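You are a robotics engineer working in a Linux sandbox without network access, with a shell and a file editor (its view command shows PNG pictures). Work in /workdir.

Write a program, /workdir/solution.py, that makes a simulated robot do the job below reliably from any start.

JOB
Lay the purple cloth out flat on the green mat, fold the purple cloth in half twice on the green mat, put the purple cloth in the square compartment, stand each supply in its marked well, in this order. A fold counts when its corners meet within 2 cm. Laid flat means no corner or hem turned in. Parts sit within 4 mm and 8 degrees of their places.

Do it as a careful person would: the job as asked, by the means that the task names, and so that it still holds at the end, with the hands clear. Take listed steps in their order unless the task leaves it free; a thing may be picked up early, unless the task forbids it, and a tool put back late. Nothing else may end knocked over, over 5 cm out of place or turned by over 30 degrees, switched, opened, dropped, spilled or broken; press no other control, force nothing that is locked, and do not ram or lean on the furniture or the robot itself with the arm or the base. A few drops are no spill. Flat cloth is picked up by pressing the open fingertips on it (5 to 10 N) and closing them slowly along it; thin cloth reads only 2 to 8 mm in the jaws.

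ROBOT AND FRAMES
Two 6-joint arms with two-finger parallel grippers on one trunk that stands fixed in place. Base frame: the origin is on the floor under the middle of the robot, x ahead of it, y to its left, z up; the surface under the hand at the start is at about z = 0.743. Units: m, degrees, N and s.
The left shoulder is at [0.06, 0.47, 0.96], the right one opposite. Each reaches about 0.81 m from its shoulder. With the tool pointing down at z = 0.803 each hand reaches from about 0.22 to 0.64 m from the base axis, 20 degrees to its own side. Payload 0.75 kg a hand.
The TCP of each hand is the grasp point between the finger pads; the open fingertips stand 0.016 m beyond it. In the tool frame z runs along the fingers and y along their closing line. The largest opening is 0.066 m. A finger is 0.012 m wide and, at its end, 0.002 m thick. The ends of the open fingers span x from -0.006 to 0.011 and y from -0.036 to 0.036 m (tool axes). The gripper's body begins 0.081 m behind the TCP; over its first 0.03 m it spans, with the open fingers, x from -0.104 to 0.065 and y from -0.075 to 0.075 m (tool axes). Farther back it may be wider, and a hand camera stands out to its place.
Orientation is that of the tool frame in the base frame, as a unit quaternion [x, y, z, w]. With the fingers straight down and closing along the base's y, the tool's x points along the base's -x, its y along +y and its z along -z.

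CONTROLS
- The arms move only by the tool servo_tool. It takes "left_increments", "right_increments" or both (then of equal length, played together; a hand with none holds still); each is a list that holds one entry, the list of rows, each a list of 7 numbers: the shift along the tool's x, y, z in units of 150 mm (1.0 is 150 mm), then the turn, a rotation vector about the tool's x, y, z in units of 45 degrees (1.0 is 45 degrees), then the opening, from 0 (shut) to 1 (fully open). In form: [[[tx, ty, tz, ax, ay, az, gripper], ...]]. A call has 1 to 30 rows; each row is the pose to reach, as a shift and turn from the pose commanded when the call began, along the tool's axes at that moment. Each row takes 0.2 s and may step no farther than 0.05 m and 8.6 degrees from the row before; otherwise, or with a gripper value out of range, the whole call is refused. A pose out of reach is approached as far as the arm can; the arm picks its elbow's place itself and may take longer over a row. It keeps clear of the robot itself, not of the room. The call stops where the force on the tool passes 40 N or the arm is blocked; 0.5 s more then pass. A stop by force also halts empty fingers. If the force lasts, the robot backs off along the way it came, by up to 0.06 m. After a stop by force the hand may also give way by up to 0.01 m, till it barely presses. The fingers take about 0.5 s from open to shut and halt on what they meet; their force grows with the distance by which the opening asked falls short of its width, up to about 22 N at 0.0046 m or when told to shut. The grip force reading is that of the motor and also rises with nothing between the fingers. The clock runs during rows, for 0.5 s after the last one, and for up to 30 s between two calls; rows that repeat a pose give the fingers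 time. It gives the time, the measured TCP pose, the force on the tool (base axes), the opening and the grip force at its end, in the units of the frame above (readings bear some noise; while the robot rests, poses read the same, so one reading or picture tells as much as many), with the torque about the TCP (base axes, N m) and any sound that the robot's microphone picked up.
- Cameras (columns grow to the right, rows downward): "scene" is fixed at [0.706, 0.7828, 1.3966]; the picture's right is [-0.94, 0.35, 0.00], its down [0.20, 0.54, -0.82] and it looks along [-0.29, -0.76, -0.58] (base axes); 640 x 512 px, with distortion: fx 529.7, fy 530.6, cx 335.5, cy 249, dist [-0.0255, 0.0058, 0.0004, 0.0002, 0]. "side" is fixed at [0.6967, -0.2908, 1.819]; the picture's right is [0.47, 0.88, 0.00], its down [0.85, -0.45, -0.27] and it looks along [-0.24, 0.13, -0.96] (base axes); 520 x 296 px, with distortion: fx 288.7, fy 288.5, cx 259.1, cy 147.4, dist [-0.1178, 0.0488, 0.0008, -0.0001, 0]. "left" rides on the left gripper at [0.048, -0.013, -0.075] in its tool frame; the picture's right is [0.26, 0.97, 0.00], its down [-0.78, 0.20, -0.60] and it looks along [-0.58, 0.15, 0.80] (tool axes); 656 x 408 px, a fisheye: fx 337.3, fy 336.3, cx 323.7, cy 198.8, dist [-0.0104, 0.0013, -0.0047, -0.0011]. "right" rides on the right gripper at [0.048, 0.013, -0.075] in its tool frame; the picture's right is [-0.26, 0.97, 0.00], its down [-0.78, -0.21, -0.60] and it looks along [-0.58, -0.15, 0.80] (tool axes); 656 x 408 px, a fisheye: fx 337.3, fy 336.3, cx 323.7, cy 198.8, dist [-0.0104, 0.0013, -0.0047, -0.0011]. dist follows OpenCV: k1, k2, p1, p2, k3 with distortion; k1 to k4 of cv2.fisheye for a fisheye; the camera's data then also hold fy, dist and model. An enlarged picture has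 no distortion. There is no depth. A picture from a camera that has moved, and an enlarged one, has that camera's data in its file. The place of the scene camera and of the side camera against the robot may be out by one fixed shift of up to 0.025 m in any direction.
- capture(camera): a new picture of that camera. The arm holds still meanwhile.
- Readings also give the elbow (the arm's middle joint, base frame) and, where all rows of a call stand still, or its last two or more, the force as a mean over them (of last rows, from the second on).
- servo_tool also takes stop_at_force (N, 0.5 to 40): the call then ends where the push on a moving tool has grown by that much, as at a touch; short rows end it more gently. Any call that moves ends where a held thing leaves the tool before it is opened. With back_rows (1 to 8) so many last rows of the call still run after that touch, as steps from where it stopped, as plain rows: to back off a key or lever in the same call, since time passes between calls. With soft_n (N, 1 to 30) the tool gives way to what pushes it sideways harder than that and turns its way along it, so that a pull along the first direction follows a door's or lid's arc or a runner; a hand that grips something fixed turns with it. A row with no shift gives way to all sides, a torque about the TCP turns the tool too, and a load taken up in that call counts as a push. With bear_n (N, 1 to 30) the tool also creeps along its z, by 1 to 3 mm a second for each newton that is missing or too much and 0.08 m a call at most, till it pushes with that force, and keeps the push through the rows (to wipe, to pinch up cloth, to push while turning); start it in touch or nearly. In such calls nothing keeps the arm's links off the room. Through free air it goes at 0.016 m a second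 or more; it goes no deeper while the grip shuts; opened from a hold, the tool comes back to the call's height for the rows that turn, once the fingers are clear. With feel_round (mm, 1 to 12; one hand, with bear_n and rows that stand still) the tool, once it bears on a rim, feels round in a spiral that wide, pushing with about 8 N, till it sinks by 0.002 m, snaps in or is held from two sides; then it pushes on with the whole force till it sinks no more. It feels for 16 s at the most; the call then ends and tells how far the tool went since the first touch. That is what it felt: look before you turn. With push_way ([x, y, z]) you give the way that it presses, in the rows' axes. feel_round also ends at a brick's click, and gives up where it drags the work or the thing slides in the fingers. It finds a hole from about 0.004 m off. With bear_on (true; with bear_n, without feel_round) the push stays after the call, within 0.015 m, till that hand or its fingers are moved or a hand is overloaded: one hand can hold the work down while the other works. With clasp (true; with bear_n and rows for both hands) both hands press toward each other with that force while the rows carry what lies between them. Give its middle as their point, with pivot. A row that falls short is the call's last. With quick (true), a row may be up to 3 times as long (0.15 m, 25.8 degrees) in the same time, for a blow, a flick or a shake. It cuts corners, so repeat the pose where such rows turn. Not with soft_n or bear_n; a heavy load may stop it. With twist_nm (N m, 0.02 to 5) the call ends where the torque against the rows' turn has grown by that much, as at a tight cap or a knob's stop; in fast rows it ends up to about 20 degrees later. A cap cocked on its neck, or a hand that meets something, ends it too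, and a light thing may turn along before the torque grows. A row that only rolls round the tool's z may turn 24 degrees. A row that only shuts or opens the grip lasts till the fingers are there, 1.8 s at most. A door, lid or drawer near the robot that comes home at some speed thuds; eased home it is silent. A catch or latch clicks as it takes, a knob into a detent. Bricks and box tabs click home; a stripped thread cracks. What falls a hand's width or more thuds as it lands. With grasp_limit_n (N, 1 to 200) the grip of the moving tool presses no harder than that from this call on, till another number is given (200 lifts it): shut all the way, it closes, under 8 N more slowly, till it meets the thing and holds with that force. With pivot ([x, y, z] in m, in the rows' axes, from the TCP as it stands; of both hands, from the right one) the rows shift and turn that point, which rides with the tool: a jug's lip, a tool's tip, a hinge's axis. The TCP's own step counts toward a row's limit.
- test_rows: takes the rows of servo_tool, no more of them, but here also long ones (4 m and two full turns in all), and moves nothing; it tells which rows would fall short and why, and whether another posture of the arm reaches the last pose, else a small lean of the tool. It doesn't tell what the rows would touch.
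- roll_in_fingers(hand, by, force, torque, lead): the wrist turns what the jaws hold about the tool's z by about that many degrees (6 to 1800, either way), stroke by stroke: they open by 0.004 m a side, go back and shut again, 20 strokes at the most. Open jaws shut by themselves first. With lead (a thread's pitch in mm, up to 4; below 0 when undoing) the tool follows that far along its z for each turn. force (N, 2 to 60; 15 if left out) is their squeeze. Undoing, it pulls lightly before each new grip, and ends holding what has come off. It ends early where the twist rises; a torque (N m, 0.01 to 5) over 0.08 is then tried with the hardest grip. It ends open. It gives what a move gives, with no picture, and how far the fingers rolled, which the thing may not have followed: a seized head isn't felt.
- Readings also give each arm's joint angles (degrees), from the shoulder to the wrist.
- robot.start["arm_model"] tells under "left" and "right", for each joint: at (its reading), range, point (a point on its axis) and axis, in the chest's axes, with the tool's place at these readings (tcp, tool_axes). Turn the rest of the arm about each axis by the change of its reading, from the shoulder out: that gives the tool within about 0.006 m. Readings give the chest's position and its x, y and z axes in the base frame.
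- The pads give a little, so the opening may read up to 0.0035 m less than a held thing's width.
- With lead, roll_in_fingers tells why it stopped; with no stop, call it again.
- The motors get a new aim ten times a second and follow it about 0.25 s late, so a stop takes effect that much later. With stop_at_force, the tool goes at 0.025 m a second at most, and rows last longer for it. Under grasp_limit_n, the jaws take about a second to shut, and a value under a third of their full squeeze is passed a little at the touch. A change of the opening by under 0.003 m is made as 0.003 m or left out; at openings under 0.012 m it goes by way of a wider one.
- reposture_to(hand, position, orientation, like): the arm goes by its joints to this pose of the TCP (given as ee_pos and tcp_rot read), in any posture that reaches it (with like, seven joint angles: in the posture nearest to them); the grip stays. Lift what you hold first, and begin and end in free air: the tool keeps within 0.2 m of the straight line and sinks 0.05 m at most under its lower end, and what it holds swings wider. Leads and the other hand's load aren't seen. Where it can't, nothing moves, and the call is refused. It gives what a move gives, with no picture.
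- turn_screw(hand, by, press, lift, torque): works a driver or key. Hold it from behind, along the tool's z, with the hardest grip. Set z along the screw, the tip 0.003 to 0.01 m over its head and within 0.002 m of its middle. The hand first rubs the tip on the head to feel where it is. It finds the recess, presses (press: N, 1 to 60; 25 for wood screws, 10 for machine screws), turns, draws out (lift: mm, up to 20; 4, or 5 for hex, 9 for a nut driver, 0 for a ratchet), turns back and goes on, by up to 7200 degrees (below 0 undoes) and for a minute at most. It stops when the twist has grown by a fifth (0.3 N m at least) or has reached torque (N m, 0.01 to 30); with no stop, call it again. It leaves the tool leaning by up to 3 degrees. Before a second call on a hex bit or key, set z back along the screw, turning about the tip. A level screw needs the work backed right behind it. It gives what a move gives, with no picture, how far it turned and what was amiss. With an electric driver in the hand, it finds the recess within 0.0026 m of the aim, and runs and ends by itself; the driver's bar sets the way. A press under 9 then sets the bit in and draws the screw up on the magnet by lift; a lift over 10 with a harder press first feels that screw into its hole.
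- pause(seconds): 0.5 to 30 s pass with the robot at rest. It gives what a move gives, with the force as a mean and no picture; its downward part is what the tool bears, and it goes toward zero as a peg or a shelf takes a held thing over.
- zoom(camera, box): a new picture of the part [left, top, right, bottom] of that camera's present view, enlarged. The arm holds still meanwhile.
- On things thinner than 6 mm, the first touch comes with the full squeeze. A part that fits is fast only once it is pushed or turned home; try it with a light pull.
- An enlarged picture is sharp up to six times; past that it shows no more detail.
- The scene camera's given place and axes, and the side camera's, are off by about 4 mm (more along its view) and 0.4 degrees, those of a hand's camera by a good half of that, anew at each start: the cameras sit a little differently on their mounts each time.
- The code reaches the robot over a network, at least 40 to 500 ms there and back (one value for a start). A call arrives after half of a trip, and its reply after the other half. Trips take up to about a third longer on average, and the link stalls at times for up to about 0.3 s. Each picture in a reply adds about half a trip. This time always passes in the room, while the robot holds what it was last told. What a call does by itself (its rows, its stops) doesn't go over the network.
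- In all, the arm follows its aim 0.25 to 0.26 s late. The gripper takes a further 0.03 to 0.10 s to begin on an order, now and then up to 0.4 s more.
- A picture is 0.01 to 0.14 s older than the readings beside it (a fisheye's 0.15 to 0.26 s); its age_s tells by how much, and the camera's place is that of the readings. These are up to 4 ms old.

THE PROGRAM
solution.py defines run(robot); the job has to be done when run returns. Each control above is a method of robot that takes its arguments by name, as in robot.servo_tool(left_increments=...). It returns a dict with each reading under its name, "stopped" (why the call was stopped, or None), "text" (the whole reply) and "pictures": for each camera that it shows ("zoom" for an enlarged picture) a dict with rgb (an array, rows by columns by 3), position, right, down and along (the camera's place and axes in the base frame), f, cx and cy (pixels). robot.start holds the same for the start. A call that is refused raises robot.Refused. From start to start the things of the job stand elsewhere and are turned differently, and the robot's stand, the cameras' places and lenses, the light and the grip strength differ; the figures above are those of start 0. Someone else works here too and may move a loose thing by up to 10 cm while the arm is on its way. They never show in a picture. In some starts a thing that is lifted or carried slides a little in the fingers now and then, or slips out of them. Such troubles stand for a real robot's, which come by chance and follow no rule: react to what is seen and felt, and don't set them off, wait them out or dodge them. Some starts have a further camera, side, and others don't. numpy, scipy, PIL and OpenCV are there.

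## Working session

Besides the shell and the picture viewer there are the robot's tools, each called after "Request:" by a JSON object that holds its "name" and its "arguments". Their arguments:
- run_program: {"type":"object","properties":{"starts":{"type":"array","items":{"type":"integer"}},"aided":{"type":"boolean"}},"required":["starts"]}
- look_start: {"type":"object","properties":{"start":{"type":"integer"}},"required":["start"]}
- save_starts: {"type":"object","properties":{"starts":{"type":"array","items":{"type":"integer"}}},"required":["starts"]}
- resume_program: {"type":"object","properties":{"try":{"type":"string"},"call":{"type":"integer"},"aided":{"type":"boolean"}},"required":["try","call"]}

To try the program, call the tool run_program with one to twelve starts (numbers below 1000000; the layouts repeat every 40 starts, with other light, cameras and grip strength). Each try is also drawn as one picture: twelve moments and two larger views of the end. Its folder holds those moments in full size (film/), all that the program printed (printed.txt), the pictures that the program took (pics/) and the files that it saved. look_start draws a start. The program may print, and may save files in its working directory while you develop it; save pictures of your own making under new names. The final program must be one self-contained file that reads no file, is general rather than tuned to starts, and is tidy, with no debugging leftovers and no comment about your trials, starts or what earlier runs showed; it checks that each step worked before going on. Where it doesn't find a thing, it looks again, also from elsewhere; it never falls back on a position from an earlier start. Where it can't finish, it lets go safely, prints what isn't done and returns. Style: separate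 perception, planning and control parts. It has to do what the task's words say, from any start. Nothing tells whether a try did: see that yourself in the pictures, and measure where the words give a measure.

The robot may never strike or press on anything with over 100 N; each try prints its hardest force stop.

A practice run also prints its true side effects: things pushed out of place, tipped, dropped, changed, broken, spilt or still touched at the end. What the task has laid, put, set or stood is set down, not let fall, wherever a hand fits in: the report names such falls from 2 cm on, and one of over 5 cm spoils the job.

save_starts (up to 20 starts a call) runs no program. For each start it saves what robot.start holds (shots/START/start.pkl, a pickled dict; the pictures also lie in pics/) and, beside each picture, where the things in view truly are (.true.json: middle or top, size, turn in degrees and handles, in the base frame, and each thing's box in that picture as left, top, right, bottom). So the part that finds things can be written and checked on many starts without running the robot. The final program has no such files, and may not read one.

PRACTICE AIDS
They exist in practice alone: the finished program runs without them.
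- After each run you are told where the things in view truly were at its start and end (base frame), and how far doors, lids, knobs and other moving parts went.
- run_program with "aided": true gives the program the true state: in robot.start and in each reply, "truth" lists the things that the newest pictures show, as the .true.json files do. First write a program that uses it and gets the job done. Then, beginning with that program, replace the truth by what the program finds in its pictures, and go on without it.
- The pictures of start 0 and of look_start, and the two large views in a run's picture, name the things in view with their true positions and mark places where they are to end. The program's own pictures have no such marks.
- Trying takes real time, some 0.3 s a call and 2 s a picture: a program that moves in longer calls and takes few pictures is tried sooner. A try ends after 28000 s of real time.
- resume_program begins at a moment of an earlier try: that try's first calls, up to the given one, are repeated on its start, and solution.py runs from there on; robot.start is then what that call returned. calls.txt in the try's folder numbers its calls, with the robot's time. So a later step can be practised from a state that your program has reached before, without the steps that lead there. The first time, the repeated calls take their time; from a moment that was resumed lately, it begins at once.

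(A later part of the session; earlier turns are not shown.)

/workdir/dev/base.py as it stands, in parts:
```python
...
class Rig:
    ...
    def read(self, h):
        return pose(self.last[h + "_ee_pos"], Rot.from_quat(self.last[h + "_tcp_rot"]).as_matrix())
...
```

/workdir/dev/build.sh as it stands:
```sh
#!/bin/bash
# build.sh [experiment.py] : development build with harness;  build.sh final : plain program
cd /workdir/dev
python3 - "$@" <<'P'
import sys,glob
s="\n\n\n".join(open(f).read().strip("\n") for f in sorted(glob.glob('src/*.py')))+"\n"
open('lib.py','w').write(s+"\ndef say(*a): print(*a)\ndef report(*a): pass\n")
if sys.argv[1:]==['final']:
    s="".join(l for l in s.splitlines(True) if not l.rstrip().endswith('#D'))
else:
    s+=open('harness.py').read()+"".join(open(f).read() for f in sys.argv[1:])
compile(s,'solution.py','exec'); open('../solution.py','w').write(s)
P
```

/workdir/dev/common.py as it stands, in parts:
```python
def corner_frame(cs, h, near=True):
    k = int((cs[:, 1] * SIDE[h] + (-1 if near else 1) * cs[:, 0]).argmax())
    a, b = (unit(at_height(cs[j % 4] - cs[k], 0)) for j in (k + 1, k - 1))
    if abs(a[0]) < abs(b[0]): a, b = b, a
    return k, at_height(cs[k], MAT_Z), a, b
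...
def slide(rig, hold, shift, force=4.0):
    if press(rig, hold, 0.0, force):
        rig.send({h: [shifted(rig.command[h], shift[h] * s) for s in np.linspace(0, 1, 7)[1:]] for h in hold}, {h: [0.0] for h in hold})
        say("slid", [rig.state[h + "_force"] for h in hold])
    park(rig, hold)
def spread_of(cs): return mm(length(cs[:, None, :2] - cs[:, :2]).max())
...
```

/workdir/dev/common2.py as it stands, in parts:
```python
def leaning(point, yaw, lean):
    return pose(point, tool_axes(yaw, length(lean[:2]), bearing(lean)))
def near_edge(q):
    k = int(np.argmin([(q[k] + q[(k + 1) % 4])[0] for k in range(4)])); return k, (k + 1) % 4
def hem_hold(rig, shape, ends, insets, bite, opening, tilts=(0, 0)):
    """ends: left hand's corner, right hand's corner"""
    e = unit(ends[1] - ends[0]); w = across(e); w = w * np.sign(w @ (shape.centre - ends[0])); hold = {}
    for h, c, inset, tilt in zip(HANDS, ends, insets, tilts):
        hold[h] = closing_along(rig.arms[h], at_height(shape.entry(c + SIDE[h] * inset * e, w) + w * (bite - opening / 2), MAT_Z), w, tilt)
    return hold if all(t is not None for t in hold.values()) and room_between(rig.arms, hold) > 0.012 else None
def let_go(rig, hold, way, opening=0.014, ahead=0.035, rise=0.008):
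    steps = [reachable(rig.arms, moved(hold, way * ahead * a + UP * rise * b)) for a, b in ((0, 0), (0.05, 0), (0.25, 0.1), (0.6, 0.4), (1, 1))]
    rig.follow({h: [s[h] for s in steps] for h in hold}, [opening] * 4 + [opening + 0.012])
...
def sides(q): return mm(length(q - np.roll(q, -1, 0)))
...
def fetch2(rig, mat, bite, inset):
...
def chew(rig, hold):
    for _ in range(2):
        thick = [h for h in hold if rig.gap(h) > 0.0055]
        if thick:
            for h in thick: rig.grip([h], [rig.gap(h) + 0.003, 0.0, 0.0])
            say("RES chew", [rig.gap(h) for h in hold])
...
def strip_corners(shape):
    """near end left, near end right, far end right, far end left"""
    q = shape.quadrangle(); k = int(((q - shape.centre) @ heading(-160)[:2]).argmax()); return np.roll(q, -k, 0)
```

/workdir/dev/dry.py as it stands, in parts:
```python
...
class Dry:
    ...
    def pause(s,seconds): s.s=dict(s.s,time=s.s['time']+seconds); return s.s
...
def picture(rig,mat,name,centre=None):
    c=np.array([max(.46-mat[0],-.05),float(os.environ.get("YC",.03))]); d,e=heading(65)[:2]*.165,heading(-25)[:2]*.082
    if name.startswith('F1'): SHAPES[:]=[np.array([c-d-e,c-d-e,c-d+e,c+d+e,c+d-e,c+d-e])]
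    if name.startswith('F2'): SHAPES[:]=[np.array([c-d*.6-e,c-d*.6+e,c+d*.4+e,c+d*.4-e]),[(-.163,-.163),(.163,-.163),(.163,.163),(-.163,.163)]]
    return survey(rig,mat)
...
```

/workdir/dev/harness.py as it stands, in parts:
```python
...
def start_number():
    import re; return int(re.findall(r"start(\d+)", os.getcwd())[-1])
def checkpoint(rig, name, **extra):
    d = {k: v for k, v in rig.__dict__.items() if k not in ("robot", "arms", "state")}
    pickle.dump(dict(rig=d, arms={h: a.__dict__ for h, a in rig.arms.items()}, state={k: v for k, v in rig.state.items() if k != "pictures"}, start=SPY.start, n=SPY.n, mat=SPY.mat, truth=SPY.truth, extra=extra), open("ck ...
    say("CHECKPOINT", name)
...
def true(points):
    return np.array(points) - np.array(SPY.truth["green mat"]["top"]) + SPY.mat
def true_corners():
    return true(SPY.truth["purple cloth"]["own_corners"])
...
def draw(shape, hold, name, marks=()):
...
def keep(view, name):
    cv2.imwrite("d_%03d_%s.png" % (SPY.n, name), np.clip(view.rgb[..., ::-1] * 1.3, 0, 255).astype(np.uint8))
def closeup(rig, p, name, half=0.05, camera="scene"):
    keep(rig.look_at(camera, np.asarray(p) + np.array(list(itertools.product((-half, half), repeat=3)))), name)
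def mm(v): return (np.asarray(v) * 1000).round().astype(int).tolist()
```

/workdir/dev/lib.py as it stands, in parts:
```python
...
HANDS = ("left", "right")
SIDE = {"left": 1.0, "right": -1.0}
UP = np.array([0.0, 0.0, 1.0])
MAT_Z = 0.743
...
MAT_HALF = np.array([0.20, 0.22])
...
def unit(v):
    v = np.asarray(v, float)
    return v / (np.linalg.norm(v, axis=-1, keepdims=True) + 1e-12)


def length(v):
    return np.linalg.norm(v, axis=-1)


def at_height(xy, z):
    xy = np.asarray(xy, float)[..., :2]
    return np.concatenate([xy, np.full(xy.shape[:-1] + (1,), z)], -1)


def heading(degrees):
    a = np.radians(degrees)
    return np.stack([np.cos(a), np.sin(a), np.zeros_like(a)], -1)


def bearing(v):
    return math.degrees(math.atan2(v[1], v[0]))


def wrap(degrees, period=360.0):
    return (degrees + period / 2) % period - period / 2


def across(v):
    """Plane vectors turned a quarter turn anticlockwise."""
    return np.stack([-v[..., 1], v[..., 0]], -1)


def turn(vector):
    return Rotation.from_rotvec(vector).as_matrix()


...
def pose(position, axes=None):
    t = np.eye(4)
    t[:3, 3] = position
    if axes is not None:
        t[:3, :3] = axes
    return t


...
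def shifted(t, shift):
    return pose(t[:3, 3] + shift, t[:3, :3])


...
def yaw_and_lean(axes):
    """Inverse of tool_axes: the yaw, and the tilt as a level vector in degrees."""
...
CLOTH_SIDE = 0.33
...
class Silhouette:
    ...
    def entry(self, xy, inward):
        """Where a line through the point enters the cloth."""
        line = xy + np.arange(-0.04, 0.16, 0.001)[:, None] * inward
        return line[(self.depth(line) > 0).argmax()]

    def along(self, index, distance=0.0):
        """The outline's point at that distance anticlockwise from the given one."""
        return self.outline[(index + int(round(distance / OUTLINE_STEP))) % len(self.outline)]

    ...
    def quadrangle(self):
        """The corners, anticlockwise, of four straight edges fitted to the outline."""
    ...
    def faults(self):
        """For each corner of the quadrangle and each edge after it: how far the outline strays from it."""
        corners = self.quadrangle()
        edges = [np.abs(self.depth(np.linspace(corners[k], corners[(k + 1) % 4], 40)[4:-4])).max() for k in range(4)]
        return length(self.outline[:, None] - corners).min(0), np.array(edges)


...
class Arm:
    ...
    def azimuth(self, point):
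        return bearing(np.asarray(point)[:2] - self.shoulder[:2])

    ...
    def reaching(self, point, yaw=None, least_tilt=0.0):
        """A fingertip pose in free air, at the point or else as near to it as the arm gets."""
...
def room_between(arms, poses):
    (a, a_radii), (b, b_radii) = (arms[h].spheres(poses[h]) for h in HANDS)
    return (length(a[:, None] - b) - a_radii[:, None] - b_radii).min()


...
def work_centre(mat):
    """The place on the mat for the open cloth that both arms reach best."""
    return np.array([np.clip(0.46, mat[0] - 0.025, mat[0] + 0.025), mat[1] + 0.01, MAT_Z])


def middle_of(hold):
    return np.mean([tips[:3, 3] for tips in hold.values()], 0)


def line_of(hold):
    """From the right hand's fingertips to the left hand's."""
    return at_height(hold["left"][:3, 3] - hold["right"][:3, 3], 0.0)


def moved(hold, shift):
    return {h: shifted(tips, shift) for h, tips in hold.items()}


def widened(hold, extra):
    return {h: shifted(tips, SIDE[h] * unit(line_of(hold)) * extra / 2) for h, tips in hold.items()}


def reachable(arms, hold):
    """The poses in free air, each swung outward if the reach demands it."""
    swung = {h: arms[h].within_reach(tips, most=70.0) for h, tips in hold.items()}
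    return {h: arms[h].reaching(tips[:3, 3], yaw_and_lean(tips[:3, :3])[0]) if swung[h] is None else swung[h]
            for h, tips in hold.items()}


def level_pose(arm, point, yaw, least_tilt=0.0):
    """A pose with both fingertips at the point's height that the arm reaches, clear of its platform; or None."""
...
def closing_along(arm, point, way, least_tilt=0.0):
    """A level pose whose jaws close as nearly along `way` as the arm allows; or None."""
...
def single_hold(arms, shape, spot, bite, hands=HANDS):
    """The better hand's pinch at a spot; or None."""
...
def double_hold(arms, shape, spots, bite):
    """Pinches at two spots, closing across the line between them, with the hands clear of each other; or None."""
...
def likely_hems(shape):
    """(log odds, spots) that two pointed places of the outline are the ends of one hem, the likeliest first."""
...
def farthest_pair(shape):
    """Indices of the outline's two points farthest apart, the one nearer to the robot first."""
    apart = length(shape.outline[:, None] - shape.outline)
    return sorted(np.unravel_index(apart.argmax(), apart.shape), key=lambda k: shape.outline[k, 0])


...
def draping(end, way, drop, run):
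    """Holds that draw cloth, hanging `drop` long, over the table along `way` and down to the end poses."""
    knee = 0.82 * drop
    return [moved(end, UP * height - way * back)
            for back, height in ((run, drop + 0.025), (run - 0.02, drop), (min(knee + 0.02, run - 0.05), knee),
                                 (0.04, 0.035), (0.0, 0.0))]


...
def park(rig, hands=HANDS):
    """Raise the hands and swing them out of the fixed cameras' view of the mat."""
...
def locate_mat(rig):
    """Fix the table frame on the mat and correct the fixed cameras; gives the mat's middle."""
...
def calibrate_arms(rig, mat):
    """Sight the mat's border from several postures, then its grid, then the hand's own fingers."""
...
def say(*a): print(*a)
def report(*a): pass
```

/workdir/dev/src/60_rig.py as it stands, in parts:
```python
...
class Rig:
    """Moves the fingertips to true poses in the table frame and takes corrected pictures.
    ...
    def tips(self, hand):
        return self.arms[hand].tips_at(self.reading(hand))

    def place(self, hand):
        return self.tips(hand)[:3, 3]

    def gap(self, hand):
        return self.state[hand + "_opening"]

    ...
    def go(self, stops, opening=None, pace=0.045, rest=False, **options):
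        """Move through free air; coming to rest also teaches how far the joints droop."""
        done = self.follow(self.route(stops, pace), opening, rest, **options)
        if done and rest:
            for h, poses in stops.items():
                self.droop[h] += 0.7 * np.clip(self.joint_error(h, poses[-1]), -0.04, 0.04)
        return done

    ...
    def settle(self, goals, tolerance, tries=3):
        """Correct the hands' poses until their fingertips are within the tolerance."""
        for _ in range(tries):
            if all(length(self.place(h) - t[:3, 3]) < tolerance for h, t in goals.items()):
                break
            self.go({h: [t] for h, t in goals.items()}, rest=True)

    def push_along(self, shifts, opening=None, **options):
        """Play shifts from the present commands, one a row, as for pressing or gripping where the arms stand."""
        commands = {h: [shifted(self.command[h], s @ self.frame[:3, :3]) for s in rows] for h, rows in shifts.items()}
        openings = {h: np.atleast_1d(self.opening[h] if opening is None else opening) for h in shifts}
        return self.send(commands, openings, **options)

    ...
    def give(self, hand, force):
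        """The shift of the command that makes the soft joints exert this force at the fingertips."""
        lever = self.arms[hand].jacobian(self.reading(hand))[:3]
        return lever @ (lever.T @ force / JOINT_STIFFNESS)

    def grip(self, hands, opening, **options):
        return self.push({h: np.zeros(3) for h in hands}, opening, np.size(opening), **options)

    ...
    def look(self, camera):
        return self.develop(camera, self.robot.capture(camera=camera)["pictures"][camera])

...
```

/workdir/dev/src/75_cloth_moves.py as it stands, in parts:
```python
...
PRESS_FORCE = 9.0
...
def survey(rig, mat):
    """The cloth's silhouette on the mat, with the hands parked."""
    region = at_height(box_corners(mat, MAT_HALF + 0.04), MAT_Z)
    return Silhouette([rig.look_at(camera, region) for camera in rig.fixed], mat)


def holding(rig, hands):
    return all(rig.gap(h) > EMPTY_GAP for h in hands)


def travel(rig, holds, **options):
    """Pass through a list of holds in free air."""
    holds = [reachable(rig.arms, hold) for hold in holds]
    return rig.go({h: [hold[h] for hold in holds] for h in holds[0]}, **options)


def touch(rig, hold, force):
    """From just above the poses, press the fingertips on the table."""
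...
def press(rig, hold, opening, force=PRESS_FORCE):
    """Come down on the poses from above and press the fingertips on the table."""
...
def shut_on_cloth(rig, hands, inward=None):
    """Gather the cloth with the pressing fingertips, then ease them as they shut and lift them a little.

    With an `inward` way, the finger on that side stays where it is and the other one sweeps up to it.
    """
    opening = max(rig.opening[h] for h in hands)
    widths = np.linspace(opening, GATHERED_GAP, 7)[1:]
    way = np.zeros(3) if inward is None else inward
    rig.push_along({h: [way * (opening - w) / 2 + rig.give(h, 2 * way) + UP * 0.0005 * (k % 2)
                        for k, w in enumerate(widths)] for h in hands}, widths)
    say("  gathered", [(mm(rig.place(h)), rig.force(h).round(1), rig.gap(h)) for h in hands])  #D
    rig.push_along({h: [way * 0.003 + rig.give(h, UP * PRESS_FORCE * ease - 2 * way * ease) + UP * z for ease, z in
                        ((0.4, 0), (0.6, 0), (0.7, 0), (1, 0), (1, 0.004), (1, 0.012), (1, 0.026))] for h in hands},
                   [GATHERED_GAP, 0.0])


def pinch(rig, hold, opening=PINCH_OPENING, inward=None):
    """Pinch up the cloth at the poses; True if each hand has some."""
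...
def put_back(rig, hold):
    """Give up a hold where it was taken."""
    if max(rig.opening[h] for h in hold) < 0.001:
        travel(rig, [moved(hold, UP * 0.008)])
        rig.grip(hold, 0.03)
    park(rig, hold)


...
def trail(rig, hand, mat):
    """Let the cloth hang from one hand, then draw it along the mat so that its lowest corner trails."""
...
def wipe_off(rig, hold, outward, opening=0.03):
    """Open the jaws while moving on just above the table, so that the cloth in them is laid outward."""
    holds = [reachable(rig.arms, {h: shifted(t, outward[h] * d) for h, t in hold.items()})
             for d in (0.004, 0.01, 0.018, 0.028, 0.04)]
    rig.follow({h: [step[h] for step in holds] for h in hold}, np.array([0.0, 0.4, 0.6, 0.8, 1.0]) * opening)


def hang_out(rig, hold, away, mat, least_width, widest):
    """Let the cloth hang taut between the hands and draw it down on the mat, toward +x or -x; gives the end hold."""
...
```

```bash
cd /workdir/dev; python3 - <<'E'
s=open('src/75_cloth_moves.py').read()
s=s.replace('''    With an `inward` way, the finger on that side stays where it is and the other one sweeps up to it.
''','''    Where a hand has an `inward` way, its finger on that side stays put and the other one sweeps up to it.
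''')
s=s.replace('''    way = np.zeros(3) if inward is None else inward
    rig.push_along({h: [way * (opening - w) / 2 + rig.give(h, 2 * way) + UP * 0.0005 * (k % 2)''','''    way = {h: (inward or {}).get(h, np.zeros(3)) for h in hands}
    rig.push_along({h: [way[h] * (opening - w) / 2 + rig.give(h, 2 * way[h]) + UP * 0.0005 * (k % 2)''')
s=s.replace("[way * 0.003 + rig.give(h, UP * PRESS_FORCE * ease - 2 * way * ease) + UP * z for ease, z in","[way[h] * 0.003 + rig.give(h, (UP * PRESS_FORCE - 2 * way[h]) * ease) + UP * z for ease, z in")
open('src/75_cloth_moves.py','w').write(s)
E
cat > e9.py <<'E'
def open_up3(rig, mat, inset=0.032, force=False):
    last_move, last_area, misses, held = "trail", 0.0, 0, getattr(SPY, "held", None) if force else None
    for count in range(10):
        shape = survey(rig, mat); share = shape.area / CLOTH_SIDE ** 2
        report("%d after %s: area %.2f" % (count, last_move, share))
        if share > 0.9 and min(sides(shape.quadrangle())) > 300 and shape.faults()[0].max() < 0.02 and not (force and count == 0):
            say("RES open", count); return shape
        stuck = last_move == "hem" and shape.area < min(last_area * 1.1, 0.65 * CLOTH_SIDE ** 2)
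        last_area, bite = shape.area, 0.008 + 0.002 * (misses % 4)
        hems = likely_hems(shape)
        if share > 0.65:
            hems = sorted(((max(odds, 0.0) * 0.3 + 3 - 12 * max(0.98 - length(s[1] - s[0]) / CLOTH_SIDE, 0) - 1.0 * (held is not None and length(s.mean(0) - held) < 0.08) - 0.5 * abs(unit(s[1] - s[0])[0]), s) for odds, s in hems if odds > -1.5), key=lambda x: -x[0])
        pairs = [("hem", spots) for odds, spots in hems if odds > -0.3 and not stuck]
        near, far = farthest_pair(shape)
        if last_move != "skew" and length(shape.outline[near] - shape.outline[far]) > 1.06 * CLOTH_SIDE:
            pairs += [("skew", [shape.along(far, -np.sign(d) * inset), shape.along(near, d)]) for d in (0.07, -0.07)]
        pairs += [("hem", spots) for odds, spots in hems[:1] if odds > -1.0 and last_move == "skew"]
        def inward(spots):
            ks = [int(length(shape.outline - s).argmin()) for s in spots]
            return [min((shape.along(k, d) for d in (inset, -inset)), key=lambda p: length(p - o)) for k, o in zip(ks, spots[::-1])]
        pairs = [(m, inward(s) if m == "hem" else s) for m, s in pairs]
        holds = itertools.chain(((move, double_hold(rig.arms, shape, spots, bite)) for move, spots in pairs),
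                                (("trail", single_hold(rig.arms, shape, shape.along(k, inset), bite)) for k in (near, far)))
        move, hold = next(((m, h) for m, h in holds if h), (None, None))
        draw(shape, hold, move)
        if not pinch(rig, hold):
            say("RES pinchfail", move); put_back(rig, hold); misses += 1; last_move = "miss"; continue
        last_move, misses = move, 0
        if move == "trail": trail(rig, *hold, mat); held = None
        else:
            away = 1.0 if (shape.centre - middle_of(hold)[:2]) @ across(line_of(hold)[:2]) > 0 else -1.0
            end = hang_out(rig, hold, away, mat, 0.22, 0.40); SPY.held = held = middle_of(end)[:2]
            wipe_off(rig, end, {h: unit([away, 0.4 * SIDE[h], 0.0]) for h in HANDS}); park(rig)
def judge(rig, mat, tag, shape=None):
    if shape is None: shape = picture(rig, mat, tag)
    else: draw(shape, {}, tag)
    q = shape.quadrangle(); a, b = near_edge(q); cf, ef = (np.roll(f, -a) for f in shape.faults()); q = np.roll(q, -a, 0)
    cs = true_corners(); order = [int(length(cs[:, :2] - c).argmin()) for c in q]; shape.q, shape.cf, shape.ef = q, cf, ef
    say("RES", tag, "cf", mm(cf), "ef", mm(ef), "z", mm(cs[order, 2] - MAT_Z), "sides", sides(q), "true", sides(cs[order, :2]), SPY.truth["purple cloth"]["lies_open"], mm(shape.centre - mat[:2])); return shape
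def iron(rig, mat, shape, away):
    q = shape.q; hold, ps = {}, {}; c = work_centre(mat); inset = 0.02
    for h, (n, f, o) in zip(HANDS, ((0, 3, 1), (1, 2, 0)) if away < 0 else ((3, 0, 2), (2, 1, 3))):
        ex, ey = unit(q[f] - q[n]), unit(q[o] - q[n]); p = at_height(shape.entry(q[n] + inset * ey, ex) + 0.012 * ex, MAT_Z); ps[h] = p
    x = np.mean([p[0] for p in ps.values()]); goal = c[0] + away * (CLOTH_SIDE / 2 - 0.01); goal = x + away * max(away * (goal - x), 0.03)
    w = np.clip(length(ps["left"] - ps["right"]) + 0.002, CLOTH_SIDE - 2 * inset + 0.008, 1.0); shift = {h: np.array([goal, c[1] + SIDE[h] * w / 2, MAT_Z]) - ps[h] for h in HANDS}
    for h in HANDS:
        for back in np.arange(0, 0.2, 0.005):
            far = ps[h] + shift[h] * (away > 0) - [back, 0, 0]; t = rig.arms[h].reaching(far)
            if length(t[:3, 3] - far) < 0.001: break
        hold[h] = shifted(t, -shift[h]) if away > 0 else level_pose(rig.arms[h], ps[h], -10 * SIDE[h])
        if hold[h] is None: say("RES no iron"); return
    slide(rig, hold, shift, 5.0)
def is_flat(shape, mat, slack=0.0):
    return min(sides(shape.q)) > 328 - slack * 1000 and shape.cf.max() < 0.0075 + slack and shape.ef.max() < 0.0055 + slack and (np.abs(shape.q - mat[:2]) < MAT_HALF + 0.003).all()
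def smooth_corner(rig, shape, k):
    q = shape.q; h = "left" if k in (0, 3) else "right"; c = at_height(q[k], MAT_Z); w = unit(at_height(shape.centre - q[k], 0)); arm = rig.arms[h]
    P = lambda s, z: arm.reaching(c + w * s + UP * z, arm.azimuth(c) + wrap(bearing(w) + 90 - arm.azimuth(c), 180.0))
    rig.go({h: [P(0.05, 0.08), P(0.05, 0.005)]}, opening=0.0, rest=True); rig.settle({h: P(0.05, 0.005)}, 0.001, 1)
    for s in (0.022, 0.009):
        rig.go({h: [P(s, 0.005)]}, pace=0.008); touch(rig, {h: P(s, 0)}, 4.0); rig.go({h: [P(s, 0.005)]})
    park(rig, [h])
def flatten(rig, mat):
    for attempt in range(3):
        shape = open_up3(rig, mat, force=attempt > 0)
        if shape is None: return None
        shape = judge(rig, mat, "opened", shape)
        for _ in range(2):
            if is_flat(shape, mat): return shape
            away = -1 if shape.centre[0] > work_centre(mat)[0] - 0.005 else 1
            iron(rig, mat, shape, away); shape = judge(rig, mat, "iron%+d" % away)
        bad = np.flatnonzero(shape.cf > 0.0075)
        for k in bad: smooth_corner(rig, shape, k)
        if len(bad): shape = judge(rig, mat, "smooth")
        if is_flat(shape, mat, 0.003 + 0.002 * attempt): return shape
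    return shape
def fold1(rig, mat, shape, y, bias):
    q = shape.quadrangle(); hold = {}; opening = 0.04
    for h in HANDS:
        k, c, ex, ey = corner_frame(q, h); hold[h] = closing_along(rig.arms[h], (c + corner_frame(q, h, False)[1]) / 2 + 0.015 * ey - ex * bias / 2, ex)
    if not pinch(rig, hold, opening): say("RES pinchfail F1"); put_back(rig, hold); return None
    hold = widened(hold, 0.002); w = length(line_of(hold)); d, way = heading(65), heading(-25); drop = CLOTH_SIDE / 2 - opening / 2
    centre = np.array([max(0.445, mat[0] - 0.05), mat[1] + y, MAT_Z]); last = centre + way * (CLOTH_SIDE / 4 - opening / 2) + UP * 0.008
    end = {h: leaning(last + SIDE[h] * d * w / 2, -25 - 90 * SIDE[h], -way * 20 * (h == "right")) for h in HANDS}
    legs = draping(end, way, drop, 0.19)
    travel(rig, [moved(hold, UP * 0.05), moved(hold, UP * (drop + 0.025)), legs[0]], pace=0.025); rig.pause(1.0)
    travel(rig, legs[1:], pace=0.022); let_go(rig, end, way, ahead=0.03, rise=0.012); park(rig)
    shape = picture(rig, mat, "F1"); cs = true_corners(); cs = cs[(cs @ d).argsort()]; B = np.array([way, d, UP]); q = shape.quadrangle()
    top = lambda v: mm(B @ v * np.sign(v[2] + 1e-6))
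    say("RES fold1", mm(bias), top(cs[0] - cs[1]), top(cs[2] - cs[3]), "z", mm(cs[:, 2] - MAT_Z), "sides", sides(q), "cf", mm(shape.faults()[0]), "off", mm(B @ (at_height(shape.centre, MAT_Z) - centre))[:2])
    return shape
def rolled(tips, inward, degrees): return pose(tips[:3, 3], turn(np.cross(inward, UP) * math.radians(degrees)) @ tips[:3, :3])
def verdict(rig, mat, name, B):
    park(rig); closeup(rig, true(SPY.truth["purple cloth"]["centre"]), "close_" + name, 0.09); shape = picture(rig, mat, "F2_" + name); cs = true_corners(); cs = cs[cs[:, 2].argsort()]
    say("RES fold2", name, "2D", spread_of(cs), "3D", mm(length(cs[:, None] - cs).max()), mm((cs - at_height(cs.mean(0), MAT_Z)) @ B.T), "sides", sides(shape.quadrangle()), "top", mm(SPY.truth["purple cloth"].get("top_z", 0) - MAT_Z)); return shape
def fold2_hang(rig, mat, shape, kind, v):
    q = strip_corners(shape); d = at_height(unit(q[3] + q[2] - q[0] - q[1]), 0); e = np.cross(d, UP)
    a, b = at_height(shape.entry((q[0] + q[3]) / 2, e[:2]), MAT_Z), at_height(shape.entry((q[1] + q[2]) / 2, -e[:2]), MAT_Z)
    cs = true_corners(); order = (cs @ d).argsort(); B = np.array([e, d, UP])
    def state(tag):
        cs = true_corners(); say("RES   ", tag, mm((cs[order] - at_height(cs.mean(0), MAT_Z)) @ B.T), "spread", spread_of(cs))
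    if kind == "P":
        opening, tilt, inward = 0.04, (24, 34)[v // 2 % 2], None; name = "P%d_%d" % (v % 2, tilt); drop = CLOTH_SIDE / 2 - opening / 2
        hold = {"left": closing_along(rig.arms["left"], a + 0.008 * e, d, tilt), "right": closing_along(rig.arms["right"], b - 0.015 * e, d)}
    else:
        bite = (0.024, 0.03)[v % 2]; roll = (3.5, 6)[v // 2 % 2]; opening = bite + 0.008; inward = {"left": e, "right": -e}; name = "S%d_%d" % (bite * 1000, roll); drop = CLOTH_SIDE / 2 - 0.005
        hold = {h: closing_along(rig.arms[h], p + inward[h] * (bite - opening / 2), e, 32) for h, p in zip(HANDS, (a, b))}
        hold = {h: rolled(t, inward[h], roll * (1 if h == "left" else 0.5)) for h, t in hold.items()}
    if any(t is None for t in hold.values()): say("RES no reach"); return None
    after = {h: shifted(t, (inward or {}).get(h, 0) * opening / 2) for h, t in hold.items()}
    say("RES hang", name, "room", mm(room_between(rig.arms, after)), "hem", mm((cs[order] - a) @ e), [mm(np.array([yaw_and_lean(t[:3, :3])[0], length(yaw_and_lean(t[:3, :3])[1])]) / 1000) for t in hold.values()])
    if room_between(rig.arms, after) < 0.008: say("RES no room"); return None
    draw(shape, hold, "F2plan")
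    press(rig, hold, opening); keep(rig.look("left"), "press_" + name); shut_on_cloth(rig, hold, inward); say("RES    pinched", [rig.gap(h) for h in HANDS])
    if not holding(rig, hold): say("RES pinchfail F2"); put_back(rig, after); return None
    hold = after; chew(rig, hold); end = moved(hold, UP * 0.011 - d * 0.08); legs = draping(end, -d, drop, 0.19)
    travel(rig, [moved(hold, UP * 0.05), moved(hold, UP * (drop + 0.025)), legs[0]], pace=0.022); rig.pause(1.0); state("hang"); closeup(rig, middle_of(legs[0]) - UP * 0.07, "hang_" + name, 0.1)
    travel(rig, legs[1:], pace=0.02); state("laid")
    if kind == "P": let_go(rig, end, -d, opening=0.016, ahead=0.03, rise=0.016)
    else: wipe_off(rig, end, {h: -inward[h] + UP * 0.1 for h in HANDS}, 0.03)
    state("free"); return verdict(rig, mat, name, B)
def fold2_carry(rig, mat, shape, v):
    inset, roll, bite = (0.032, 0.02)[v % 2], (3.5, 6)[v // 2 % 2], 0.028
    q = strip_corners(shape); d = at_height(unit(q[3] + q[2] - q[0] - q[1]), 0); e = np.cross(d, UP); opening = bite + 0.008; name = "C%d_%d" % (inset * 1000, roll); tilt = 30
    hold = hem_hold(rig, shape, q[:2], (inset, 0.016), bite, opening, (34, 0)) or hem_hold(rig, shape, q[:2], (inset - 0.005, 0.012), bite, opening, (41, 0))
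    if hold is None: say("RES no room"); return None
    hold["left"] = rolled(hold["left"], d, roll)
    cs = true_corners(); held = (cs @ d).argsort()[:2]; lying = (cs @ d).argsort()[2:]; held = held[cs[held, 2].argsort()]; before = cs[lying].mean(0); B = np.array([e, d, UP])
    def state(tag):
        cs = true_corners(); m = at_height(cs[lying].mean(0), MAT_Z); say("RES   ", tag, "held", mm((cs[held] - m) @ B.T), "moved", mm(B @ (m - before))[:2], "spread", spread_of(cs))
    draw(shape, hold, "F2plan"); say("RES carry", name)
    ok = pinch(rig, hold, opening, {h: d for h in HANDS}); say("RES    pinched", [rig.gap(h) for h in HANDS], mm((true_corners()[held] - rig.place("left")) @ B.T))
    if not ok: say("RES pinchfail F2"); put_back(rig, hold); return None
    hold = moved(hold, d * opening / 2); yaw = bearing(e)
    def posed(points, t): return {"left": leaning(points["left"], yaw, e * 36 - d * t), "right": leaning(points["right"], yaw, d * 0.0)}
    p0 = {h: t[:3, 3] for h, t in hold.items()}
    top = {h: p + d * 0.015 + UP * 0.115 for h, p in p0.items()}
    travel(rig, [moved(hold, UP * 0.05), posed(top, 0), posed({h: p + d * 0.05 - UP * 0.015 for h, p in top.items()}, 0)], pace=0.025); state("lifted")
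    before = true_corners()[lying].mean(0); w = length(line_of(hold))
    def goal():
        p = at_height(true_corners()[lying].mean(0), MAT_Z) + e * (inset - 0.008) - d * (bite - 0.008); return {"left": p, "right": p + e * w}
    g = goal(); end = reachable(rig.arms, posed({h: p + UP * 0.013 for h, p in g.items()}, tilt))
    travel(rig, [posed({h: p - d * 0.045 + UP * 0.06 for h, p in g.items()}, tilt), posed({h: p - d * 0.012 + UP * 0.028 for h, p in g.items()}, tilt), end], pace=0.02, rest=True); state("laid")
    rig.grip(["right"], [0.034] * 2); travel(rig, [{"right": shifted(end["right"], UP * 0.04)}])
    let_go(rig, {"left": end["left"]}, d, opening=0.026, ahead=0.035, rise=0.016); state("free")
    return verdict(rig, mat, name, B)
def experiment(robot):
    rig = Rig(robot); park(rig); mat = SPY.mat = locate_mat(rig); calibrate_arms(rig, mat); park(rig); n = start_number()
    fetch2(rig, mat, 0.008, 0.035) or fetch2(rig, mat, 0.011, 0.035)
    for cycle in range(6):
        kind = "PSPC"[(n + cycle) % 4]; v = n // 4 + cycle + (n % 4) // 2
        shape = flatten(rig, mat); shape = shape and fold1(rig, mat, shape, 0.03 if kind == "C" else -0.02, (0.010, 0.013)[v % 2] if kind == "P" else 0.002)
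        if shape is None: continue
        checkpoint(rig, "fold1_%d" % cycle)
        shape = (fold2_carry(rig, mat, shape, v) if kind == "C" else fold2_hang(rig, mat, shape, kind, v)) or picture(rig, mat, "miss")
        if time.time() - _T0 > 2000: break
        q = strip_corners(shape); hold = single_hold(rig.arms, shape, q[3] + 0.04 * unit(q[0] - q[3]), 0.010, ["left"]); draw(shape, hold, "undo")
        if pinch(rig, hold): trail(rig, "left", mat)
        else: put_back(rig, hold)
E
./build.sh common.py common2.py e9.py; for n in 0 1 5; do YC=-.02 python3 dry.py $n 400 | grep -E "OVER|RES (hang|carry|no |iron)|Error|line " | cut -c1-150; done
```

```text
[#105 160s r3] RES iron-1 cf [1, 1, 1, 1] ef [2, 2, 2, 2] z [0, 0, 0, 0] sides [329, 330, 327, 329] true [326, 326, 326, 326] 1 [-1, -1]
[#113 172s r3] RES iron-1 cf [1, 1, 1, 1] ef [2, 2, 2, 2] z [0, 0, 0, 0] sides [329, 330, 327, 329] true [326, 326, 326, 326] 1 [-1, -1]
[#126 197s r3] RES hang P0_24 room -26 hem [0, 0, 1, 1] [[-25, 24], [-17, 25]]
[#126 197s r3] RES no room
[#107 164s r3] RES iron+1 cf [1, 1, 2, 1] ef [2, 2, 2, 2] z [0, 0, 0, 0] sides [328, 328, 328, 330] true [326, 326, 326, 326] 1 [0, 0]
[#115 177s r4] RES iron+1 cf [1, 1, 2, 1] ef [2, 2, 2, 2] z [0, 0, 0, 0] sides [328, 328, 328, 330] true [326, 326, 326, 326] 1 [0, 0]
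[#128 202s r4] RES hang S24_3 room 41 hem [3, 3, 2, 2] [[-82, 34], [64, 32]]
[#164 264s r5] RES iron+1 cf [1, 1, 2, 1] ef [2, 2, 2, 2] z [0, 0, 0, 0] sides [328, 328, 328, 330] true [326, 326, 326, 326] 1 [0, 0]
[#172 276s r5] RES iron+1 cf [1, 1, 2, 1] ef [2, 2, 2, 2] z [0, 0, 0, 0] sides [328, 328, 328, 330] true [326, 326, 326, 326] 1 [0, 0]
[#185 301s r5] RES hang P1_24 room 26 hem [3, 3, 2, 2] [[-25, 24], [-25, 0]]
[#221 363s r6] RES iron+1 cf [1, 1, 2, 1] ef [2, 2, 2, 2] z [0, 0, 0, 0] sides [328, 328, 328, 330] true [326, 326, 326, 326] 1 [0, 0]
[#229 376s r6] RES iron+1 cf [1, 1, 2, 1] ef [2, 2, 2, 2] z [0, 0, 0, 0] sides [328, 328, 328, 330] true [326, 326, 326, 326] 1 [0, 0]
[#242 400s r7] RES no room
[#107 161s r3] RES iron+1 cf [1, 1, 1, 1] ef [2, 3, 3, 3] z [0, 0, 0, 0] sides [329, 331, 325, 329] true [326, 326, 326, 326] 1 [-2, -1]
[#115 173s r3] RES iron+1 cf [1, 1, 1, 1] ef [2, 3, 3, 3] z [0, 0, 0, 0] sides [329, 331, 325, 329] true [326, 326, 326, 326] 1 [-2, -1]
[#146 216s r4] RES iron+1 cf [1, 1, 1, 1] ef [2, 3, 3, 3] z [0, 0, 0, 0] sides [329, 331, 325, 329] true [326, 326, 326, 326] 1 [-2, -1]
[#154 228s r4] RES iron+1 cf [1, 1, 1, 1] ef [2, 3, 3, 3] z [0, 0, 0, 0] sides [329, 331, 325, 329] true [326, 326, 326, 326] 1 [-2, -1]
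[#167 252s r5] RES hang S30_3 room 34 hem [2, 2, -1, -1] [[-82, 34], [64, 32]]
[#203 313s r6] RES iron+1 cf [1, 1, 1, 1] ef [2, 3, 3, 3] z [0, 0, 0, 0] sides [329, 331, 325, 329] true [326, 326, 326, 326] 1 [-2, -1]
[#211 325s r6] RES iron+1 cf [1, 1, 1, 1] ef [2, 3, 3, 3] z [0, 0, 0, 0] sides [329, 331, 325, 329] true [326, 326, 326, 326] 1 [-2, -1]
[#242 367s r7] RES iron+1 cf [1, 1, 1, 1] ef [2, 3, 3, 3] z [0, 0, 0, 0] sides [329, 331, 325, 329] true [326, 326, 326, 326] 1 [-2, -1]
[#250 379s r7] RES iron+1 cf [1, 1, 1, 1] ef [2, 3, 3, 3] z [0, 0, 0, 0] sides [329, 331, 325, 329] true [326, 326, 326, 326] 1 [-2, -1]
[#263 403s r7] RES hang P0_34 room 48 hem [2, 2, -1, -1] [[-26, 34], [-26, 1]]
[#299 464s r8] RES iron+1 cf [1, 1, 1, 1] ef [2, 3, 3, 3] z [0, 0, 0, 0] sides [329, 331, 325, 329] true [326, 326, 326, 326] 1 [-2, -1]
[#307 476s r8] RES iron+1 cf [1, 1, 1, 1] ef [2, 3, 3, 3] z [0, 0, 0, 0] sides [329, 331, 325, 329] true [326, 326, 326, 326] 1 [-2, -1]
[#338 519s r9] RES iron+1 cf [1, 1, 1, 1] ef [2, 3, 3, 3] z [0, 0, 0, 0] sides [329, 331, 325, 329] true [326, 326, 326, 326] 1 [-2, -1]
[#346 531s r9] RES iron+1 cf [1, 1, 1, 1] ef [2, 3, 3, 3] z [0, 0, 0, 0] sides [329, 331, 325, 329] true [326, 326, 326, 326] 1 [-2, -1]
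[#359 555s r10] RES carry C20_6
[#394 617s r11] RES iron+1 cf [1, 1, 1, 1] ef [2, 3, 3, 3] z [0, 0, 0, 0] sides [329, 331, 325, 329] true [326, 326, 326, 326] 1 [-2, -1]
[#402 629s r11] RES iron+1 cf [1, 1, 1, 1] ef [2, 3, 3, 3] z [0, 0, 0, 0] sides [329, 331, 325, 329] true [326, 326, 326, 326] 1 [-2, -1]
[#433 671s r11] RES iron+1 cf [1, 1, 1, 1] ef [2, 3, 3, 3] z [0, 0, 0, 0] sides [329, 331, 325, 329] true [326, 326, 326, 326] 1 [-2, -1]
[#441 683s r12] RES iron+1 cf [1, 1, 1, 1] ef [2, 3, 3, 3] z [0, 0, 0, 0] sides [329, 331, 325, 329] true [326, 326, 326, 326] 1 [-2, -1]
[#454 707s r12] RES hang P0_24 room 23 hem [2, 2, -1, -1] [[-26, 24], [-26, 1]]
[#490 768s r13] RES iron+1 cf [1, 1, 1, 1] ef [2, 3, 3, 3] z [0, 0, 0, 0] sides [329, 331, 325, 329] true [326, 326, 326, 326] 1 [-2, -1]
[#498 780s r13] RES iron+1 cf [1, 1, 1, 1] ef [2, 3, 3, 3] z [0, 0, 0, 0] sides [329, 331, 325, 329] true [326, 326, 326, 326] 1 [-2, -1]
[#529 823s r14] RES iron+1 cf [1, 1, 1, 1] ef [2, 3, 3, 3] z [0, 0, 0, 0] sides [329, 331, 325, 329] true [326, 326, 326, 326] 1 [-2, -1]
[#537 835s r14] RES iron+1 cf [1, 1, 1, 1] ef [2, 3, 3, 3] z [0, 0, 0, 0] sides [329, 331, 325, 329] true [326, 326, 326, 326] 1 [-2, -1]
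[#550 859s r15] RES hang S30_3 room 34 hem [2, 2, -1, -1] [[-82, 34], [64, 32]]
[#586 920s r15] RES iron+1 cf [1, 1, 1, 1] ef [2, 3, 3, 3] z [0, 0, 0, 0] sides [329, 331, 325, 329] true [326, 326, 326, 326] 1 [-2, -1]
[#594 932s r16] RES iron+1 cf [1, 1, 1, 1] ef [2, 3, 3, 3] z [0, 0, 0, 0] sides [329, 331, 325, 329] true [326, 326, 326, 326] 1 [-2, -1]
[#625 974s r16] RES iron+1 cf [1, 1, 1, 1] ef [2, 3, 3, 3] z [0, 0, 0, 0] sides [329, 331, 325, 329] true [326, 326, 326, 326] 1 [-2, -1]
[#633 986s r17] RES iron+1 cf [1, 1, 1, 1] ef [2, 3, 3, 3] z [0, 0, 0, 0] sides [329, 331, 325, 329] true [326, 326, 326, 326] 1 [-2, -1]
[#646 1010s r17] RES hang P0_34 room 48 hem [2, 2, -1, -1] [[-26, 34], [-26, 1]]
```

```bash
cd /workdir/dev; python3 - <<'E'
s=open('e9.py').read()
s=s.replace('''closing_along(rig.arms[h], p + inward[h] * (bite - opening / 2), e, 32) for h''','''leaning(p + inward[h] * (bite - opening / 2), bearing(-SIDE[h] * d), -SIDE[h] * d * 32) for h''')
s=s.replace("centre = np.array([max(0.445, mat[0] - 0.05), mat[1] + y, MAT_Z])","centre = np.array([max(0.44 if y < 0 else 0.455, mat[0] - 0.075), mat[1] + y, MAT_Z])").replace("else -0.02, (0.010","else -0.03, (0.010")
s=s.replace('''    hold = hem_hold(rig, shape, q[:2], (inset, 0.016), bite, opening, (34, 0)) or hem_hold(rig, shape, q[:2], (inset - 0.005, 0.012), bite, opening, (41, 0))
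    if hold is None: say("RES no room"); return None''','''    hold = {h: leaning(at_height(shape.entry(c + SIDE[h] * i * e[:2], d[:2]), MAT_Z) + d * (bite - opening / 2), bearing(e), e * t) for h, c, i, t in zip(HANDS, q, (inset, 0.016), (36, -8))}
    say("RES room", mm(room_between(rig.arms, hold)))
    if room_between(rig.arms, hold) < 0.01: say("RES no room"); return None''')
s=s.replace('''leaning(points["left"], yaw, e * 36 - d * t)''','''leaning(points["left"], yaw, e * 40 - d * t)''')
open('e9.py','w').write(s)
E
sed -i 's/max(.46-mat\[0\],-.05)/max(.445-mat[0],-.075)/' dry.py
./build.sh common.py common2.py e9.py; for n in 0 1 ; do YC=-.03 python3 dry.py $n 400 | grep -E "OVER|RES (hang|carry|no |room)|Error|line " | cut -c1-150; done; YC=.03 python3 dry.py 3 400 | grep -E "OVER|RES (hang|carry|no |room)|Error|line |END" | cut -c1-150; tail -3 /tmp/dry_start0/log.txt
```

```text
[#126 197s r4] RES hang P0_24 room 8 hem [-2, -2, 2, 2] [[-24, 24], [-24, 11]]
[#183 295s r5] RES hang S30_3 room 30 hem [-2, -2, 2, 2] [[-115, 32], [65, 32]]
[#240 393s r6] RES hang P0_34 room 32 hem [-2, -2, 2, 2] [[-24, 34], [-24, 11]]
[#297 491s r8] RES room 55
[#297 491s r8] RES carry C20_6
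[#353 589s r9] RES hang P0_24 room 8 hem [-2, -2, 2, 2] [[-24, 24], [-24, 11]]
[#410 687s r11] RES hang S30_3 room 30 hem [-2, -2, 2, 2] [[-115, 32], [65, 32]]
OVERREACH left 0.618 t 495.5000000000008 [ 0.33 -0.16  0.76]
OVERREACH left 0.615 t 496.7000000000008 [ 0.32 -0.16  0.75]
OVERREACH left 0.613 t 497.5000000000008 [ 0.32 -0.16  0.75]
OVERREACH left 0.611 t 498.3000000000008 [ 0.33 -0.14  0.75]
OVERREACH left 0.603 t 500.1000000000008 [ 0.33 -0.15  0.79]
OVERREACH left 0.602 t 502.1000000000008 [ 0.36 -0.08  0.87]
[#128 202s r4] RES hang S24_3 room 38 hem [0, 0, 0, 0] [[-116, 32], [65, 32]]
[#185 302s r5] RES hang P1_24 room 20 hem [0, 0, 0, 0] [[-25, 24], [-25, 0]]
[#242 402s r7] RES room 40
[#242 402s r7] RES carry C32_6
[#298 503s r8] RES hang P1_34 room 45 hem [0, 0, 0, 0] [[-25, 34], [-25, 0]]
[#355 603s r9] RES hang S24_3 room 38 hem [0, 0, 0, 0] [[-116, 32], [65, 32]]
[#412 704s r10] RES hang P1_24 room 20 hem [0, 0, 0, 0] [[-25, 24], [-25, 0]]
OVERREACH left 0.663 t 407.0000000000007 [ 0.33 -0.21  0.76]
OVERREACH left 0.66 t 408.8000000000007 [ 0.32 -0.21  0.75]
OVERREACH left 0.658 t 409.6000000000007 [ 0.32 -0.2   0.74]
OVERREACH left 0.656 t 410.4000000000007 [ 0.33 -0.19  0.74]
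OVERREACH left 0.648 t 412.2000000000007 [ 0.33 -0.19  0.79]
OVERREACH left 0.647 t 414.2000000000007 [ 0.36 -0.13  0.86]
[#127 199s r3] RES room 52
[#127 199s r3] RES carry C20_3
[#183 298s r5] RES hang P0_34 room 3 hem [1, 1, 1, 1] [[-25, 34], [-25, 22]]
[#183 298s r5] RES no room
[#1015 1527s r24] END
[#431 721s r11]   gathered [([399, 19, 725], array([ 0.1,  0.5, -1.2]), np.float64(0.01))]
[#432 723s r11] pinched [(0.002, -52, 0)]
[#436 736s r11] END
```

```bash
cd /workdir/dev; sed -i 's/0.04, (24, 34)\[v \/\/ 2 % 2\], None/0.04, (24, 34)[v \/\/ 2 % 2 or mat[0] > 0.5], None/' e9.py; sed -i 's/(24, 34)\[v \/\/ 2 % 2 or mat\[0\] > 0.5\]/(24, 34)[int(v \/\/ 2 % 2 or mat[0] > 0.5)]/' e9.py; ./build.sh common.py common2.py e9.py; YC=-.03 python3 dry.py 0 400 | grep -E "RES (hang|no )|Error|line |END" | cut -c1-150
```

```text
[#126 197s r3] RES hang P0_34 room 32 hem [-2, -2, 2, 2] [[-24, 34], [-24, 11]]
[#183 295s r5] RES hang S30_3 room 30 hem [-2, -2, 2, 2] [[-115, 32], [65, 32]]
[#240 393s r6] RES hang P0_34 room 32 hem [-2, -2, 2, 2] [[-24, 34], [-24, 11]]
[#353 589s r9] RES hang P0_34 room 32 hem [-2, -2, 2, 2] [[-24, 34], [-24, 11]]
[#410 687s r10] RES hang S30_3 room 30 hem [-2, -2, 2, 2] [[-115, 32], [65, 32]]
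[#436 736s r11] END
```

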